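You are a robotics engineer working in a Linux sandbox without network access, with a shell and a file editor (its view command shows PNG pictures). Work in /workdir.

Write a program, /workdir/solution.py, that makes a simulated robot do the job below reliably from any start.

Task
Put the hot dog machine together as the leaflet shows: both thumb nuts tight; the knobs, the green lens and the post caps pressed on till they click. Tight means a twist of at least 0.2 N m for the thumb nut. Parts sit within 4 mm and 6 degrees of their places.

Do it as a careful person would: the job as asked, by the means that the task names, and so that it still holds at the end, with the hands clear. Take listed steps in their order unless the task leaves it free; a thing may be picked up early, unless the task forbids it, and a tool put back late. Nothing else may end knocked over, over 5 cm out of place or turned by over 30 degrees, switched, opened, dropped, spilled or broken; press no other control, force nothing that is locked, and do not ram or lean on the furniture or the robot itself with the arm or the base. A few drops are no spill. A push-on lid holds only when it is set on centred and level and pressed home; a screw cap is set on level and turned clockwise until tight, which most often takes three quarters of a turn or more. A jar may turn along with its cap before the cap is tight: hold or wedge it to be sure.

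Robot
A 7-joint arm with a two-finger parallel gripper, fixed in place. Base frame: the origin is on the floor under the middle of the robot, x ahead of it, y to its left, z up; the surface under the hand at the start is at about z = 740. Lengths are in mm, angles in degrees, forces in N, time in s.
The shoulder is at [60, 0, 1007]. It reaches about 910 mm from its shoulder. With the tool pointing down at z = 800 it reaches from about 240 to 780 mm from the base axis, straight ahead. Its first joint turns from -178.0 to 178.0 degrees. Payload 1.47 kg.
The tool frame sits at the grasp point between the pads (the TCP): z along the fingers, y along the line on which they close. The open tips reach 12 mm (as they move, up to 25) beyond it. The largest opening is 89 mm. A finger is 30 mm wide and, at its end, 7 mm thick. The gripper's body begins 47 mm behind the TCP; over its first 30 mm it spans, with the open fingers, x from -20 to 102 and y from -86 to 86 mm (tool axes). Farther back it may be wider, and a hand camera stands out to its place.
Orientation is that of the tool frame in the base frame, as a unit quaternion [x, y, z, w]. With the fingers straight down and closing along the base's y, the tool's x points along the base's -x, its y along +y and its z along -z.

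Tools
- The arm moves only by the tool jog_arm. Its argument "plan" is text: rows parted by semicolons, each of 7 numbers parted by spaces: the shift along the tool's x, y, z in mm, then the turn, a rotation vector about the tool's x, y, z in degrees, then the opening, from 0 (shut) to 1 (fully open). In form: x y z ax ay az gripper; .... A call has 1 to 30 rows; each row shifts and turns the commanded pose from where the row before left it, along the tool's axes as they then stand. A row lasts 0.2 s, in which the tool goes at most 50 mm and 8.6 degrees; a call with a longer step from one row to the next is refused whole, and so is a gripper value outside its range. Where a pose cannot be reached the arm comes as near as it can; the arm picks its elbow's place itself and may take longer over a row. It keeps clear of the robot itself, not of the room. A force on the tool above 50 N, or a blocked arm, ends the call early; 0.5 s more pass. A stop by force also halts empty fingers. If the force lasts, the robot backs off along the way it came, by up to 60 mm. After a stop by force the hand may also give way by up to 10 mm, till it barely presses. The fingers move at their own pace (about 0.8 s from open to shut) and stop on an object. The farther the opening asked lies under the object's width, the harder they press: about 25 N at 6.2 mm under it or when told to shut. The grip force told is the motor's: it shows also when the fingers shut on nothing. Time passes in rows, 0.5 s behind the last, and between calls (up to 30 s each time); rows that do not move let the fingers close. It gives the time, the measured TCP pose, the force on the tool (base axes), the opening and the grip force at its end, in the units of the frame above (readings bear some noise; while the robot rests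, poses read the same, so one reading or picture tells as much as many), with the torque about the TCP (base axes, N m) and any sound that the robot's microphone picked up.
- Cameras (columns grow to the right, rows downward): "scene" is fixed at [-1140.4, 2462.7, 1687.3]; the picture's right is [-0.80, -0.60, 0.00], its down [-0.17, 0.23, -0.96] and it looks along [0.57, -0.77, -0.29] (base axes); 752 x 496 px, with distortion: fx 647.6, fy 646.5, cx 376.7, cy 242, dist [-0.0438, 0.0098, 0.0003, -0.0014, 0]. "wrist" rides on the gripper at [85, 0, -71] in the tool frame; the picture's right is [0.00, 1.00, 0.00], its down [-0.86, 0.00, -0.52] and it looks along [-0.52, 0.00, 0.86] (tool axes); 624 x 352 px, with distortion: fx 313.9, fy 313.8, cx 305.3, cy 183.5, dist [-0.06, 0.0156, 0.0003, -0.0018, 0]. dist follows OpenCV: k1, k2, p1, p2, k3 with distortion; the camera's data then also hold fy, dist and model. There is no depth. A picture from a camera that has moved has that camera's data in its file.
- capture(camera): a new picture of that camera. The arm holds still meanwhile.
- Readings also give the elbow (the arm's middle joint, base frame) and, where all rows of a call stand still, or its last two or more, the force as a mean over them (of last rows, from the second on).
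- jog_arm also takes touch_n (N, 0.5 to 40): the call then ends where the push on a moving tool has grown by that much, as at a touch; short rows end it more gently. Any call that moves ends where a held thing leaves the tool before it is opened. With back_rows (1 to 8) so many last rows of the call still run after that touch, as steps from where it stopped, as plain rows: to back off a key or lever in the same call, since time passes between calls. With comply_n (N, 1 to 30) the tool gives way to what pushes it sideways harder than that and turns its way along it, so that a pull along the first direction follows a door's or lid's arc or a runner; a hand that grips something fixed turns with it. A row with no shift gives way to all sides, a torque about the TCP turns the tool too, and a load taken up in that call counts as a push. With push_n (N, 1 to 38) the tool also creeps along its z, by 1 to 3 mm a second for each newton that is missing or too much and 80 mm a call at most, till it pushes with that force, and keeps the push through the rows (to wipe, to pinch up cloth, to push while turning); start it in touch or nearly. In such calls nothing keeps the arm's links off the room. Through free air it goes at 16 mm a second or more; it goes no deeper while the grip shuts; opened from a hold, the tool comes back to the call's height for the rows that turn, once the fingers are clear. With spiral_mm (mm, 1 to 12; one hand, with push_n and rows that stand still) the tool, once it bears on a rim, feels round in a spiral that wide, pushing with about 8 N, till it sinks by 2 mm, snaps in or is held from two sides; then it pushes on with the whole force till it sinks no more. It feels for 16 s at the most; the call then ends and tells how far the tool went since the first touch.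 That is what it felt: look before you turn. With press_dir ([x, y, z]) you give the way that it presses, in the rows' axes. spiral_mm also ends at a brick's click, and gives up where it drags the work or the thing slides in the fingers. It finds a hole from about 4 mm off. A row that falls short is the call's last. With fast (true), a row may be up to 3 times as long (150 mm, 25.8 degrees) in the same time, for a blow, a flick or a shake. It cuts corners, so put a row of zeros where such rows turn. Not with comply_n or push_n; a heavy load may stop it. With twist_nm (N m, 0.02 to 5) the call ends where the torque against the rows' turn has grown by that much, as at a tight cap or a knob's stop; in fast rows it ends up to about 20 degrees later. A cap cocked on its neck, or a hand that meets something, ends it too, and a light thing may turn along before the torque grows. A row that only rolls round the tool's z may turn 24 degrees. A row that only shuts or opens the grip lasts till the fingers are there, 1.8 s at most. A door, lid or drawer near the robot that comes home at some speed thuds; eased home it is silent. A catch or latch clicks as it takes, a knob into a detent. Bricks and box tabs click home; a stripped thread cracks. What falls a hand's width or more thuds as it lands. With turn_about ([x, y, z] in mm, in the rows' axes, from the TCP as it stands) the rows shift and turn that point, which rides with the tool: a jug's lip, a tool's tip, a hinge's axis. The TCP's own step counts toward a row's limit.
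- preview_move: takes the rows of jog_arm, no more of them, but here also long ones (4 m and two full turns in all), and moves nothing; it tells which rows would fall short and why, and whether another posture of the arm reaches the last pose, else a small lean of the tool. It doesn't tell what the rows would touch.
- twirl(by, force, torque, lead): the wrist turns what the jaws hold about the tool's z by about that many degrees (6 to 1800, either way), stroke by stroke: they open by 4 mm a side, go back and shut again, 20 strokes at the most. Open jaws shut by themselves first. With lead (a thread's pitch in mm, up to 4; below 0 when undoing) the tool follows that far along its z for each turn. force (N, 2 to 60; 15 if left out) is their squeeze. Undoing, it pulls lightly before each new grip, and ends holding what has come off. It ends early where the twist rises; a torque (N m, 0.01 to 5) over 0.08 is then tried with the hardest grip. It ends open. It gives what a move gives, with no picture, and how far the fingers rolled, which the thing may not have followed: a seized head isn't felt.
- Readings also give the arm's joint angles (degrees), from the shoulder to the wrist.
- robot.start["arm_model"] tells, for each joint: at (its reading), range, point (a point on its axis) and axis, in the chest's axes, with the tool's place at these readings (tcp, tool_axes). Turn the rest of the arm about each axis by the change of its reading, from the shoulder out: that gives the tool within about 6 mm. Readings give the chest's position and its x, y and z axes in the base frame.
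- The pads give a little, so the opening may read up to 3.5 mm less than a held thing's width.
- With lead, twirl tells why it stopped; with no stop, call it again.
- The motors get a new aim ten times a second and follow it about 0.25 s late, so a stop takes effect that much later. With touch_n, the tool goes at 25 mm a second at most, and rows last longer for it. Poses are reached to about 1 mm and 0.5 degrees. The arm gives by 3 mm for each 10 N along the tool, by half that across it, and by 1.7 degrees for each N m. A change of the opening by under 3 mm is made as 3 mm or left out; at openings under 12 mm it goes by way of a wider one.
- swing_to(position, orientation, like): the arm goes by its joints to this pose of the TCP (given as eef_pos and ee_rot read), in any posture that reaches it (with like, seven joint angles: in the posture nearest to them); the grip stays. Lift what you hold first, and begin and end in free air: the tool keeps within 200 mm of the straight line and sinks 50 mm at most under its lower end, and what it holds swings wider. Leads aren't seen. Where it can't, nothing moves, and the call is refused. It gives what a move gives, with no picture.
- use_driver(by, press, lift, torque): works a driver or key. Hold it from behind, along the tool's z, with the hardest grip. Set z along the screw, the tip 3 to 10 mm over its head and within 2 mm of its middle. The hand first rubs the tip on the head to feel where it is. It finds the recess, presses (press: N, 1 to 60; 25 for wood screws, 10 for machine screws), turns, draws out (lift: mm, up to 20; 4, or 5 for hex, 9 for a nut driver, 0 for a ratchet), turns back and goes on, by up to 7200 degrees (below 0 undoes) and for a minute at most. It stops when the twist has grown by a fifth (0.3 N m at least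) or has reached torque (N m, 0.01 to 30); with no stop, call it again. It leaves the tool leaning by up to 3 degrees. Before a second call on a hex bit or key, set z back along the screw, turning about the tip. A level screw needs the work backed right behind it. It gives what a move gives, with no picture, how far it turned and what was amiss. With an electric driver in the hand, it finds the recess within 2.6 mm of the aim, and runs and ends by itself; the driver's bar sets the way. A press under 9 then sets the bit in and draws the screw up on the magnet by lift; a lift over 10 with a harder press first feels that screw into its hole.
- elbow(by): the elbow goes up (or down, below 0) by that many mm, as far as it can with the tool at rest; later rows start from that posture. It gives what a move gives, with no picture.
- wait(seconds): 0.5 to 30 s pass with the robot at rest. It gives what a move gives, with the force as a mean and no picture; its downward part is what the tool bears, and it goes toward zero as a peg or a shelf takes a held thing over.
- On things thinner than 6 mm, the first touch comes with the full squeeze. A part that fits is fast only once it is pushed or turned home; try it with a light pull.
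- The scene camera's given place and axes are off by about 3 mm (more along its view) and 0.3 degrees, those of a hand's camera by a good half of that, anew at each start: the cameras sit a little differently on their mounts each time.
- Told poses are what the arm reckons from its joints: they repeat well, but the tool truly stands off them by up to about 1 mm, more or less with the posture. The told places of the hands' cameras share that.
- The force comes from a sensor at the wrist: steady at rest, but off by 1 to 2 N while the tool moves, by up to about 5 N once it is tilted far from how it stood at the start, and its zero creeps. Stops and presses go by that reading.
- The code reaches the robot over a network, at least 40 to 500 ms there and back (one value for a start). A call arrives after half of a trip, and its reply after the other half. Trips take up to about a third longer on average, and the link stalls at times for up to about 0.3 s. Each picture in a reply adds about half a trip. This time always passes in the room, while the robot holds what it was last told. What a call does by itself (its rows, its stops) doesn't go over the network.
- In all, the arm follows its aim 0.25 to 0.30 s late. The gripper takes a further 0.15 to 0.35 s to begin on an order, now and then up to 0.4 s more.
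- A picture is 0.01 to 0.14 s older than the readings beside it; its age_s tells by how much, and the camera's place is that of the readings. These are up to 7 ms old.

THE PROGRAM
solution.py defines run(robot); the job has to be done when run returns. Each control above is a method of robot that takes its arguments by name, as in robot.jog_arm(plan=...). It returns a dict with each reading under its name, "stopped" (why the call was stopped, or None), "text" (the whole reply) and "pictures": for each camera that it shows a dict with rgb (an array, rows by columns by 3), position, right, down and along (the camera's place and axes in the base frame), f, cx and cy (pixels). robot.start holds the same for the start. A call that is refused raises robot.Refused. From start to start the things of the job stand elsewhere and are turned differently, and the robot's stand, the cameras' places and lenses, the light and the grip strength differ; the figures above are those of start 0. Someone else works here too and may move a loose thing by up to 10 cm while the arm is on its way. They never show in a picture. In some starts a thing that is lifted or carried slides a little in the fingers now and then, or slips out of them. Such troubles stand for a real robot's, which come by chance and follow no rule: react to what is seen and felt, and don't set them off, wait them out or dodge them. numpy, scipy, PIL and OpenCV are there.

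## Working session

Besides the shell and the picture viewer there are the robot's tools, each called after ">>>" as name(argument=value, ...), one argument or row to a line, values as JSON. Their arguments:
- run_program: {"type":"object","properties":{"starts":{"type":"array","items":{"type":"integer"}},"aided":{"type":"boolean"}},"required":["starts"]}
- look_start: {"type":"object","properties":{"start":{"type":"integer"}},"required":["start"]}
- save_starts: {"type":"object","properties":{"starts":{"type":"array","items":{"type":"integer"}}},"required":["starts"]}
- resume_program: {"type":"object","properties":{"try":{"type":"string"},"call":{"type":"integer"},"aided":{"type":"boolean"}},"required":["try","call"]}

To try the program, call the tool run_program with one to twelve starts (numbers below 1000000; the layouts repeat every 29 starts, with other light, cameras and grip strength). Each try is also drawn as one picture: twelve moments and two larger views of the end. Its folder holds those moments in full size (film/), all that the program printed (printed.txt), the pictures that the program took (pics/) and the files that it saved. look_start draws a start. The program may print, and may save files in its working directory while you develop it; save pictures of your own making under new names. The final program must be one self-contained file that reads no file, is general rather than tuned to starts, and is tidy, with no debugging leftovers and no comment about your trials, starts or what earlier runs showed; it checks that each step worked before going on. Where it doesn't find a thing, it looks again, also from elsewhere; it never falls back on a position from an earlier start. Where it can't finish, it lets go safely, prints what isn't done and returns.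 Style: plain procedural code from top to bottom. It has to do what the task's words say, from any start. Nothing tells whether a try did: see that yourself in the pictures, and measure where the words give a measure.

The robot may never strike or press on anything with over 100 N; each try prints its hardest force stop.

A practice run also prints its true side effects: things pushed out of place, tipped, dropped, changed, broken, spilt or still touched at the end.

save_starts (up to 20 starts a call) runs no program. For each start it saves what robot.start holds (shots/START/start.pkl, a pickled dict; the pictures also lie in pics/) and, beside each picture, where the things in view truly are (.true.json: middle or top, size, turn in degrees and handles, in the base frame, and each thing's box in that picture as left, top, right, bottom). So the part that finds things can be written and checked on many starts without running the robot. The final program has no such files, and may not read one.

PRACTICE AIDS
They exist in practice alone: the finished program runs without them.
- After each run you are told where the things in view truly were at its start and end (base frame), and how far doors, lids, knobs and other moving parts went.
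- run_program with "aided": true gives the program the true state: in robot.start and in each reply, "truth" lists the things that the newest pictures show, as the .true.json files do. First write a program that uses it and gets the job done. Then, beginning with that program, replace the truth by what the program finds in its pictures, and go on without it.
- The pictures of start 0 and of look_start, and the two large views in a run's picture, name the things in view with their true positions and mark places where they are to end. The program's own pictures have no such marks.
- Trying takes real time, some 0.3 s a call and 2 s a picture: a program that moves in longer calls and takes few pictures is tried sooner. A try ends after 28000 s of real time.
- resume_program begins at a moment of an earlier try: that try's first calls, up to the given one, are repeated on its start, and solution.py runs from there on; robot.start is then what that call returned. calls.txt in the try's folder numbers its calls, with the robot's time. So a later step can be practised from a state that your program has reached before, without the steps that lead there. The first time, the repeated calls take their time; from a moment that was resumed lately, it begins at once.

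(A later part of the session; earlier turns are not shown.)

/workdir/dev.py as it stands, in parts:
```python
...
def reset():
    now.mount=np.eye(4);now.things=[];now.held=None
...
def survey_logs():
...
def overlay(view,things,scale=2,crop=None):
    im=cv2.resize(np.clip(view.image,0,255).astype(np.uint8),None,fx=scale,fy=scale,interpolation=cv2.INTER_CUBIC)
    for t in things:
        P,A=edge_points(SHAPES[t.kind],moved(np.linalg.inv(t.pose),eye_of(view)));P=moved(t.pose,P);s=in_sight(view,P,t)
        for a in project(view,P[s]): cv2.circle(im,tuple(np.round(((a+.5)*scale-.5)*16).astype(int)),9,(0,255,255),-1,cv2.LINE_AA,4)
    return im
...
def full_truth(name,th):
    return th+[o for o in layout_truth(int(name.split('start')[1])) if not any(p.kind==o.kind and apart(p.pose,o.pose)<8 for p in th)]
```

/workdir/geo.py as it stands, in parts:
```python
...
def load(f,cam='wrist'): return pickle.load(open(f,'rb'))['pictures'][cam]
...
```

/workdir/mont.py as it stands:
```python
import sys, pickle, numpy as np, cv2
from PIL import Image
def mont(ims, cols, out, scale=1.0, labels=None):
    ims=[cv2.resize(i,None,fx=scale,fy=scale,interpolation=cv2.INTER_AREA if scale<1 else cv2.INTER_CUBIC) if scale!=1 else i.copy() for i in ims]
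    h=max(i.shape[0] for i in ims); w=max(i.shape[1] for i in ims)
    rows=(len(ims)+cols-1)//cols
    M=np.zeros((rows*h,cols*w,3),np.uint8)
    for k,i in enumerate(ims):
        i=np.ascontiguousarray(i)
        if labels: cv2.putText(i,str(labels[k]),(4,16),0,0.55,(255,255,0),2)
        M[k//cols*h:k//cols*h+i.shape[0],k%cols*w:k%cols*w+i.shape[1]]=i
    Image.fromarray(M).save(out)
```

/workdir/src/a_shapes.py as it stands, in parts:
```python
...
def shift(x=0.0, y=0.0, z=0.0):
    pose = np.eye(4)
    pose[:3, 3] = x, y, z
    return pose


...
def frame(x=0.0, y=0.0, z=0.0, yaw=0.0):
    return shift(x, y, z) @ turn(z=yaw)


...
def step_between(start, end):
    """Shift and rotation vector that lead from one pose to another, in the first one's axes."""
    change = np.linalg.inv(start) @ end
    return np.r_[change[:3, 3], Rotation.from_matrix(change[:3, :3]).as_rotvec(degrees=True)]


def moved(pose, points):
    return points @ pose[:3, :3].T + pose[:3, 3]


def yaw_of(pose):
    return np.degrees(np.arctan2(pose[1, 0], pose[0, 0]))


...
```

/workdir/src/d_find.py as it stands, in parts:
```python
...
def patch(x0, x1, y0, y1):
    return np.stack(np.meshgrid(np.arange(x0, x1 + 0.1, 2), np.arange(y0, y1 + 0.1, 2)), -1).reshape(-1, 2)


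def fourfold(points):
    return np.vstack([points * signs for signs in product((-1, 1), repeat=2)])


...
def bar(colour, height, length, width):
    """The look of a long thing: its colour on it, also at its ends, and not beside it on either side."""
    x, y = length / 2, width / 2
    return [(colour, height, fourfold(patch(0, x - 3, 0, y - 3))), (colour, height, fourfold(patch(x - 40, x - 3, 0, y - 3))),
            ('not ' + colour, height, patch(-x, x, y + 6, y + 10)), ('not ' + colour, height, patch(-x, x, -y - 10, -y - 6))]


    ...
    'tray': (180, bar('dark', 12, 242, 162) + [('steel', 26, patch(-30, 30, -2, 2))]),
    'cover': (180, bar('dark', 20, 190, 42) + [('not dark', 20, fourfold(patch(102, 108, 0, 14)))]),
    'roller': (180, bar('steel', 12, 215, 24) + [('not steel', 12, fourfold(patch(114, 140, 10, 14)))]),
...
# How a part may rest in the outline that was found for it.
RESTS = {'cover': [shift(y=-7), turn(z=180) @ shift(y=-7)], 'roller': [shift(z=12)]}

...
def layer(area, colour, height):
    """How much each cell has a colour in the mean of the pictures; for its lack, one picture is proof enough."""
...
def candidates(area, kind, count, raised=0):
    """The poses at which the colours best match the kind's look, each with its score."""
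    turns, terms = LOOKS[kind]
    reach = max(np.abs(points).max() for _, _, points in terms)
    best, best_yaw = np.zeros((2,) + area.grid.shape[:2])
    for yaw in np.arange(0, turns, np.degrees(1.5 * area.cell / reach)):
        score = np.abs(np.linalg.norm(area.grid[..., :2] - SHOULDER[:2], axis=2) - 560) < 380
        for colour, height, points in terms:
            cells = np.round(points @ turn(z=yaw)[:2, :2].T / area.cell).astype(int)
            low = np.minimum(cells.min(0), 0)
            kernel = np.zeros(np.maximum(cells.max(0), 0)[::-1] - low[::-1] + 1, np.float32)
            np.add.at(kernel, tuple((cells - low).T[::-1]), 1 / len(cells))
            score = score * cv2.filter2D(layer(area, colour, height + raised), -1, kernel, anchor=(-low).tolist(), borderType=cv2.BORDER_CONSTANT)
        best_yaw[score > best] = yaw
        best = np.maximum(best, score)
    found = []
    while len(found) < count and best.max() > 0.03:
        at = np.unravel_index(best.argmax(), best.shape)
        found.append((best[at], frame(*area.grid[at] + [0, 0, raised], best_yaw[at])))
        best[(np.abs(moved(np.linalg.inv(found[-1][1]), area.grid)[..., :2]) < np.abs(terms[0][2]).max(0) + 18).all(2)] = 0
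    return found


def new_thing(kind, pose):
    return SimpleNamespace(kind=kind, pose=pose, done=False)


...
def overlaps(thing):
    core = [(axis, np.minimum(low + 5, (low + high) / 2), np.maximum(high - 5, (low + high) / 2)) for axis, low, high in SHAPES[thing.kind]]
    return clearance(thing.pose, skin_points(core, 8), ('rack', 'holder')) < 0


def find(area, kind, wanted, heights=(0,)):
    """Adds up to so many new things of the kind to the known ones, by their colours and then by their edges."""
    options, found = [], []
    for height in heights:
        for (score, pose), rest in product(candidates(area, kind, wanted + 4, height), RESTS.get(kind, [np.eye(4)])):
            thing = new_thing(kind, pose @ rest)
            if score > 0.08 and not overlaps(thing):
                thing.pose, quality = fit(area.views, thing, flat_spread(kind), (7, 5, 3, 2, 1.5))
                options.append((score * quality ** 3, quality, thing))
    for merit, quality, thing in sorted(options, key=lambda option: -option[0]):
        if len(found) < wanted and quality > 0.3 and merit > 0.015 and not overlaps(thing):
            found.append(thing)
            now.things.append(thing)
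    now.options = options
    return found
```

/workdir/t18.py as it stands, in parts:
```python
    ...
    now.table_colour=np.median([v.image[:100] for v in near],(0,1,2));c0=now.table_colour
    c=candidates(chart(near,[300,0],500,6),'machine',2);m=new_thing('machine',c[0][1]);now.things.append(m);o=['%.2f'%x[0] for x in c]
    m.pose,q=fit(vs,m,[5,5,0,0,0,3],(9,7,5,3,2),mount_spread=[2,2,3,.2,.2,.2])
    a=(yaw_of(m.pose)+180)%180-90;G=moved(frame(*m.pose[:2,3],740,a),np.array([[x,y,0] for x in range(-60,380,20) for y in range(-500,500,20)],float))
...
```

```bash
cd /workdir && python3 - <<'EOF'
s=open('/workdir/src/d_find.py').read()
s=s.replace("""    best, best_yaw = np.zeros((2,) + area.grid.shape[:2])
""","""    best, best_yaw = np.zeros((2,) + area.grid.shape[:2])
    possible = np.abs(np.linalg.norm(area.grid[..., :2] - SHOULDER[:2], axis=2) - 560) < 380
    if kind in GRIPS and raised < 30:
        possible &= cv2.blur(layer(area, 'table', 0), (200 // area.cell,) * 2) > 0.12
""")
s=s.replace("        score = np.abs(np.linalg.norm(area.grid[..., :2] - SHOULDER[:2], axis=2) - 560) < 380\n","        score = possible\n")
s=s.replace("""    found = []
    while len(found) < count and best.max() > 0.03:
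        at = np.unravel_index(best.argmax(), best.shape)
        found.append((best[at], frame(*area.grid[at] + [0, 0, raised], best_yaw[at])))
        best[(np.abs(moved(np.linalg.inv(found[-1][1]), area.grid)[..., :2]) < np.abs(terms[0][2]).max(0) + 18).all(2)] = 0
    return found
""","""    found = []
    while len(found) < count and best.max() > 0.03:
        at = np.unravel_index(best.argmax(), best.shape)
        pose = frame(*area.grid[at] + [0, 0, raised], best_yaw[at])
        if not overlaps(new_thing(kind, pose @ RESTS.get(kind, [np.eye(4)])[0])):
            found.append((best[at], pose))
        best[(np.abs(moved(np.linalg.inv(pose), area.grid)[..., :2]) < np.abs(terms[0][2]).max(0) + 14).all(2)] = 0
    return found
""")
s=s.replace("if score > 0.08 and not overlaps(thing):","if score > 0.06:")
s=s.replace("'roller': [shift(z=12)]","'roller': [shift(x, 0, 12) for x in (0, -7, 7)]")
s=s.replace("""bar('dark', 20, 190, 42) + [('not dark', 20, fourfold(patch(102, 108, 0, 14)))]),""","""bar('dark', 20, 190, 42)[:2] + [('not dark', 20, fourfold(patch(0, 94, 26, 30))), ('not dark', 20, fourfold(patch(102, 108, 0, 14)))]),""")
open('/workdir/src/d_find.py','w').write(s)
s=open('/workdir/t18.py').read()
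s=s.replace("'%.2f'%x[0] for x in c]\n    m.pose","'%.2f'%x[0] for x in c]+[step_between([t for t in th if t.kind=='machine'][0].pose,m.pose)]\n    m.pose")
open('/workdir/t18.py','w').write(s)
EOF
export OMP_NUM_THREADS=1 OPENBLAS_NUM_THREADS=1; (python3 t18.py 0 > tmp/o0.txt 2>&1 & python3 t18.py 1 > tmp/o1.txt 2>&1; wait); cat tmp/o0.txt tmp/o1.txt | grep -E "start|leaflet|MISS|roller|strip|Error|^t"
```

```text
009_start29 [138.31 131.55 107.72] [122.66 116.93  95.58] ['0.62', '0.09', array([ 0. , -1.5,  0. ,  0. ,  0. ,  1.4])] q0.80
   leaflet ['0.38', '0.12', '0.12', '0.09']   rack ['0.04']
  roller   |  | 0.130 q0.60(1) | 0.118 q0.53(2) | 0.103 q0.51(1) | 0.100 q0.52(1) | 0.098 q0.52(2) | NO 0.055 q0.41(18)
  strip    |  | 0.177 q0.69(1) | 0.165 q0.69(1) | NO 0.006 q0.25(1238)
t43
009_start45 [136.75 128.34 106.46] [121.94 114.41  91.05] ['0.81', '0.10', array([5.06, 1.53, 0.  , 0.  , 0.  , 0.83])] q0.87
   leaflet ['0.50', '0.14', '0.10', '0.09']   rack ['0.17', '0.12', '0.07', '0.05']
  roller   |  | 0.582 q0.85(1) | 0.376 q0.74(2) | 0.287 q0.69(1) | 0.266 q0.66(1) | 0.186 q0.70(2) | NO 0.071 q0.43(11)
  strip    |  | 0.298 q0.78(1) | 0.267 q0.85(1) | NO 0.006 q0.25(1121)
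t42
010_start34 [146.61 136.62 110.83] [139.22 130.59 105.46] ['0.89', '0.11', array([-3.35, -2.86,  0.  ,  0.  ,  0.  , -0.58])] q0.84
   leaflet ['0.61', '0.16', '0.12', '0.10']   rack ['0.09']
  roller   |  | 0.281 q0.70(2) | 0.258 q0.65(2) | 0.249 q0.65(2) | 0.232 q0.64(2) | 0.201 q0.61(2) | NO 0.058 q0.40(13)
  strip    |  | 0.216 q0.71(2) | 0.193 q0.70(1) | NO 0.005 q0.26(484)
t36
010_start40 [148.   127.31  94.12] [140.28 119.27  88.89] ['0.73', '0.08', array([-0.64, -5.34,  0.  ,  0.  ,  0.  , -0.88])] q0.83
   leaflet ['0.74', '0.17', '0.10', '0.10']   rack ['0.09', '0.08', '0.05']
  roller   |  | 0.284 q0.69(1) | 0.250 q0.65(1) | 0.246 q0.64(0) | 0.239 q0.64(0) | 0.220 q0.64(0) | NO 0.104 q0.50(12)
  strip    |  | 0.318 q0.86(1) | 0.307 q0.88(1) | NO 0.003 q0.21(1229)
t37
010_start48 [133.12 125.38 105.01] [124.87 117.89  98.71] ['0.70', '0.08', array([-0.08, -1.48,  0.  ,  0.  ,  0.  ,  0.69])] q0.87
   leaflet ['0.64', '0.16', '0.09', '0.08']   rack ['0.13', '0.05']
  roller   |  | 0.251 q0.73(1) | 0.213 q0.62(1) | 0.205 q0.61(1) | 0.194 q0.60(1) | 0.188 q0.62(1) | NO 0.129 q0.58(17)
  strip    |  | 0.303 q0.84(0) | 0.278 q0.80(1) | NO 0.013 q0.35(1181)
t37
010_start51 [165.82 145.49 105.97] [154.49 133.72  98.19] ['0.68', '0.07', array([-3.08, -1.59,  0.  ,  0.  ,  0.  ,  3.4 ])] q0.84
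   leaflet ['0.50', '0.10', '0.10', '0.10']   rack []
  roller   |  | 0.107 q0.61(1) | 0.093 q0.58(1) | 0.083 q0.60(1) | NO 0.046 q0.46(17) | NO 0.039 q0.46(12) | 0.039 q0.46(1) | 0.035 q0.45(5)
  strip    |  | 0.195 q0.75(2) | 0.117 q0.63(1) | NO 0.001 q0.17(1157)
t37
010_start53 [144.01 131.54 102.47] [137.41 124.46  96.75] ['0.26', '0.07', array([ 2.67,  5.88,  0.  ,  0.  ,  0.  , -1.74])] q0.87
   leaflet ['0.52', '0.12', '0.11', '0.11']   rack []
  roller   |  | 0.196 q0.69(2) | 0.159 q0.61(2) | 0.153 q0.62(2) | 0.151 q0.66(1) | NO 0.085 q0.53(21) | NO 0.072 q0.49(11) | 0.043 q0.40(5)
  strip    |  | 0.187 q0.72(2) | 0.028 q0.45(680) | NO 0.005 q0.31(414)
t37
010_start57 [123.47 113.47  87.09] [119.31 110.45  85.01] ['0.56', '0.07', array([ 2. , -2.5,  0. ,  0. ,  0. ,  1.4])] q0.82
   leaflet ['0.67', '0.16', '0.15', '0.12']   rack ['0.04', '0.03']
  roller   |  | 0.235 q0.69(1) | 0.205 q0.66(2) | 0.204 q0.68(1) | 0.173 q0.69(2) | 0.160 q0.63(1) | NO 0.073 q0.47(13)
  strip    |  | 0.346 q0.90(1) | 0.212 q0.75(2) | NO 0.003 q0.19(1191)
t39
009_start30 [154.5  139.27 108.71] [132.83 120.48  94.3 ] ['0.73', '0.11', array([-2.18, -6.28,  0.  ,  0.  ,  0.  ,  0.99])] q0.84
   leaflet ['0.71', '0.18', '0.11', '0.10']   rack ['0.07']
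  roller   |  | 0.316 q0.70(1) | 0.313 q0.70(2) | 0.301 q0.73(1) | 0.275 q0.67(1) | 0.238 q0.65(2) | NO 0.122 q0.52(15)
  strip    |  | 0.377 q0.85(2) | 0.306 q0.81(1) | NO 0.006 q0.25(96)
t43
010_start31 [132.17 116.41  91.89] [125.06 110.24  86.43] ['0.67', '0.08', array([ 1.9 , -2.29,  0.  ,  0.  ,  0.  , -0.03])] q0.87
   leaflet ['0.62', '0.12', '0.08', '0.08']   rack ['0.06']
  roller   |  | 0.222 q0.65(1) | 0.222 q0.67(1) | 0.221 q0.66(1) | 0.149 q0.65(1) | 0.144 q0.62(1) | NO 0.054 q0.42(15)
  strip    |  | 0.275 q0.81(2) | 0.238 q0.87(1) | NO 0.004 q0.24(992)
t37
010_start38 [153.84 140.84 115.2 ] [148.94 137.05 111.41] ['0.74', '0.07', array([1.44, 2.48, 0.  , 0.  , 0.  , 0.12])] q0.88
   leaflet ['0.70', '0.18', '0.10', '0.10']   rack ['0.13', '0.05']
  roller   |  | 0.430 q0.81(1) | 0.382 q0.75(1) | 0.306 q0.76(1) | 0.299 q0.71(1) | 0.248 q0.69(1) | NO 0.145 q0.56(13)
  strip    |  | 0.306 q0.83(1) | 0.244 q0.84(1) | NO 0.006 q0.27(95)
t38
010_start43 [148.11 129.61 100.05] [141.81 123.05  95.17] ['0.48', '0.07', array([ 1.81, -7.25,  0.  ,  0.  ,  0.  ,  0.97])] q0.84
   leaflet ['0.70', '0.19', '0.09', '0.09']   rack ['0.07']
  roller   |  | 0.272 q0.72(2) | 0.197 q0.67(2) | 0.183 q0.67(2) | 0.181 q0.70(2) | 0.129 q0.51(4) | NO 0.094 q0.50(17)
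  strip    |  | 0.289 q0.85(1) | 0.164 q0.73(2) | NO 0.008 q0.31(1182)
t36
010_start49 [129.55 119.72  93.59] [124.71 114.8   90.29] ['0.70', '0.07', array([1.58, 0.48, 0.  , 0.  , 0.  , 0.4 ])] q0.86
   leaflet ['0.48', '0.11', '0.07', '0.07']   rack ['0.11', '0.04']
  roller   |  | 0.366 q0.77(2) | 0.300 q0.72(2) | 0.205 q0.64(2) | 0.144 q0.64(2) | NO 0.139 q0.56(15) | 0.095 q0.56(1)
  strip    |  | 0.204 q0.76(2) | 0.180 q0.75(2) | NO 0.010 q0.32(439)
t38
010_start52 [144.51 138.97 114.05] [139.76 134.   109.88] ['0.40', '0.07', array([ 2.92, -1.38,  0.  ,  0.  ,  0.  , -2.03])] q0.87
   leaflet ['0.38', '0.09', '0.09', '0.09']   rack ['0.05']
  roller   |  | 0.171 q0.65(2) | 0.161 q0.62(1) | 0.150 q0.64(2) | 0.129 q0.53(2) | NO 0.106 q0.56(16) | NO 0.103 q0.49(15) | 0.082 q0.50(14)
  strip    | MISSING | 0.161 q0.68(1) | NO 0.002 q0.23(967) | NO 0.001 q0.17(539)
  nut      | MISSING | 0.406 q0.76(2) | NO 0.003 q0.35(572)
t36
010_start54 [137.85 122.05  95.11] [142.1  124.46  97.42] ['0.69', '0.10', array([-0.88, -0.45,  0.  ,  0.  ,  0.  ,  2.12])] q0.86
   leaflet ['0.73', '0.15', '0.11', '0.10']   rack ['0.06']
  roller   |  | 0.245 q0.66(1) | 0.214 q0.62(1) | 0.178 q0.59(2) | 0.176 q0.59(2) | 0.060 q0.46(16) | NO 0.050 q0.39(15)
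  strip    |  | 0.353 q0.79(2) | 0.290 q0.81(1) | NO 0.001 q0.17(458)
t38
```

```bash
cd /workdir && cat > t23.py <<'EOF'
from dev import *
P=pickle.load(open('tmp/prep.pkl','rb'));ims=[];lab=[]
for name,vs,th in survey_logs():
    if name[-2:] not in sys.argv[1:]: continue
    reset();now.mount=P[name]['mount'];now.things=[new_thing(k,p) for k,p in pickle.load(open('tmp/things_%s.pkl'%name,'rb'))]
    far=[v for v in vs if v.tag=='far']
    for v in (far[-1],far[-2],far[1]): ims.append(overlay(v,[t for t in now.things if t.kind!='stand'],1));lab.append(name)
    print(name,[(t.kind,t.pose[:3,3].round(),round(yaw_of(t.pose))) for t in full_truth(name,th) if t.kind in('roller','strip','nut')])
mont(ims,3,'tmp/a.png',1,lab)
EOF
python3 t23.py 52 53 54 51
```

```text
010_start51 [('roller', array([319., 466., 764.]), 2), ('roller', array([320., 424., 764.]), 2), ('roller', array([321., 380., 764.]), 2), ('roller', array([323., 334., 764.]), 2), ('roller', array([324., 290., 764.]), 2), ('strip', array([330., 558., 740.]), 13), ('strip', array([344., 651., 740.]), -178), ('nut', array([ 265., -530.,  740.]), 139)]
010_start52 [('roller', array([385., 612., 764.]), -1), ('roller', array([385., 570., 764.]), -1), ('roller', array([465., 524., 763.]), -2), ('roller', array([383., 480., 764.]), -1), ('roller', array([382., 436., 764.]), -1), ('strip', array([382., 693., 740.]), -2), ('strip', array([309., 766., 740.]), -153), ('nut', array([ 551., -214.,  740.]), -68)]
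010_start53 [('roller', array([344., 604., 764.]), 3), ('roller', array([346., 562., 764.]), 3), ('roller', array([348., 518., 764.]), 3), ('roller', array([350., 472., 764.]), 3), ('roller', array([353., 428., 764.]), 3), ('strip', array([395., 765., 740.]), -4), ('strip', array([461., 696., 740.]), 18), ('nut', array([ 510., -127.,  740.]), -156)]
010_start54 [('roller', array([436., 445., 764.]), -7), ('roller', array([431., 404., 764.]), -7), ('roller', array([425., 360., 764.]), -7), ('roller', array([419., 314., 764.]), -7), ('roller', array([413., 271., 764.]), -7), ('strip', array([464., 527., 740.]), 1), ('strip', array([391., 645., 740.]), 39), ('nut', array([ 459., -474.,  740.]), 139)]
```

View /workdir/tmp/a.png

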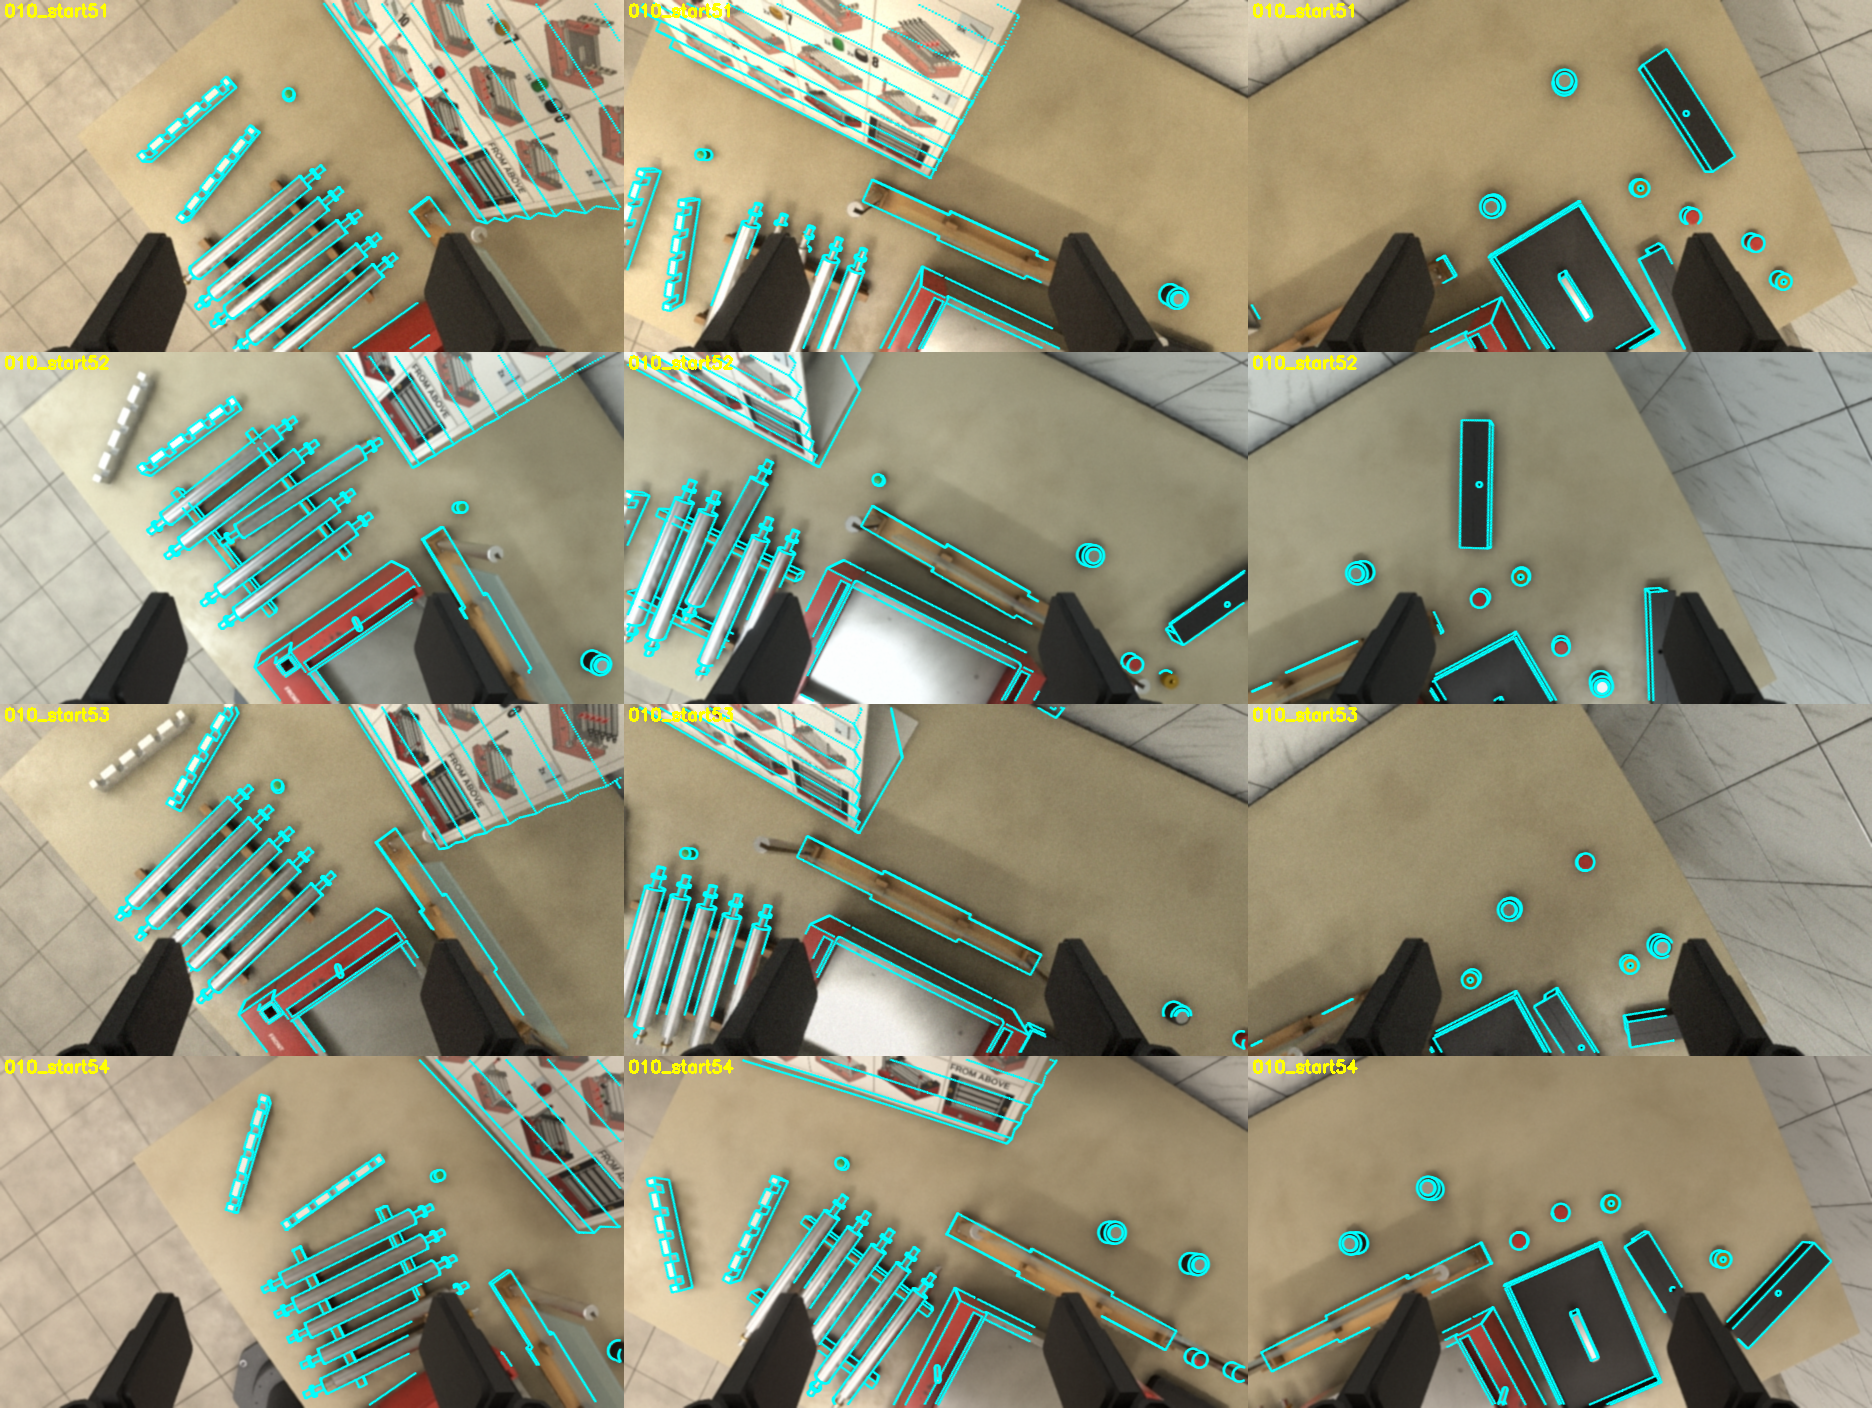

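```bash
cd /workdir && cat > t24.py <<'EOF'
from dev import *
from PIL import Image
ims=[np.array(Image.open(glob.glob('shots/%d/pics/*scene.png'%s)[0]).convert('RGB')) for s in (23,24,5,16)]
mont(ims,2,'tmp/a.png',1.25,[23,24,5,16])
print(open(glob.glob('shots/24/pics/*scene.json')[0]).read())
EOF
python3 t24.py
```

```text
{"position": [-460.7, 2131.8, 2120.1], "right": [-0.8858, -0.4641, 0.0], "down": [-0.2422, 0.4623, -0.853], "along": [0.3959, -0.7556, -0.5219], "f": 647.6, "cx": 376.7, "cy": 242.0, "fy": 646.5, "dist": [-0.0438, 0.0098, 0.0003, -0.0014, 0], "model": "radial", "age_s": 0.074}
```

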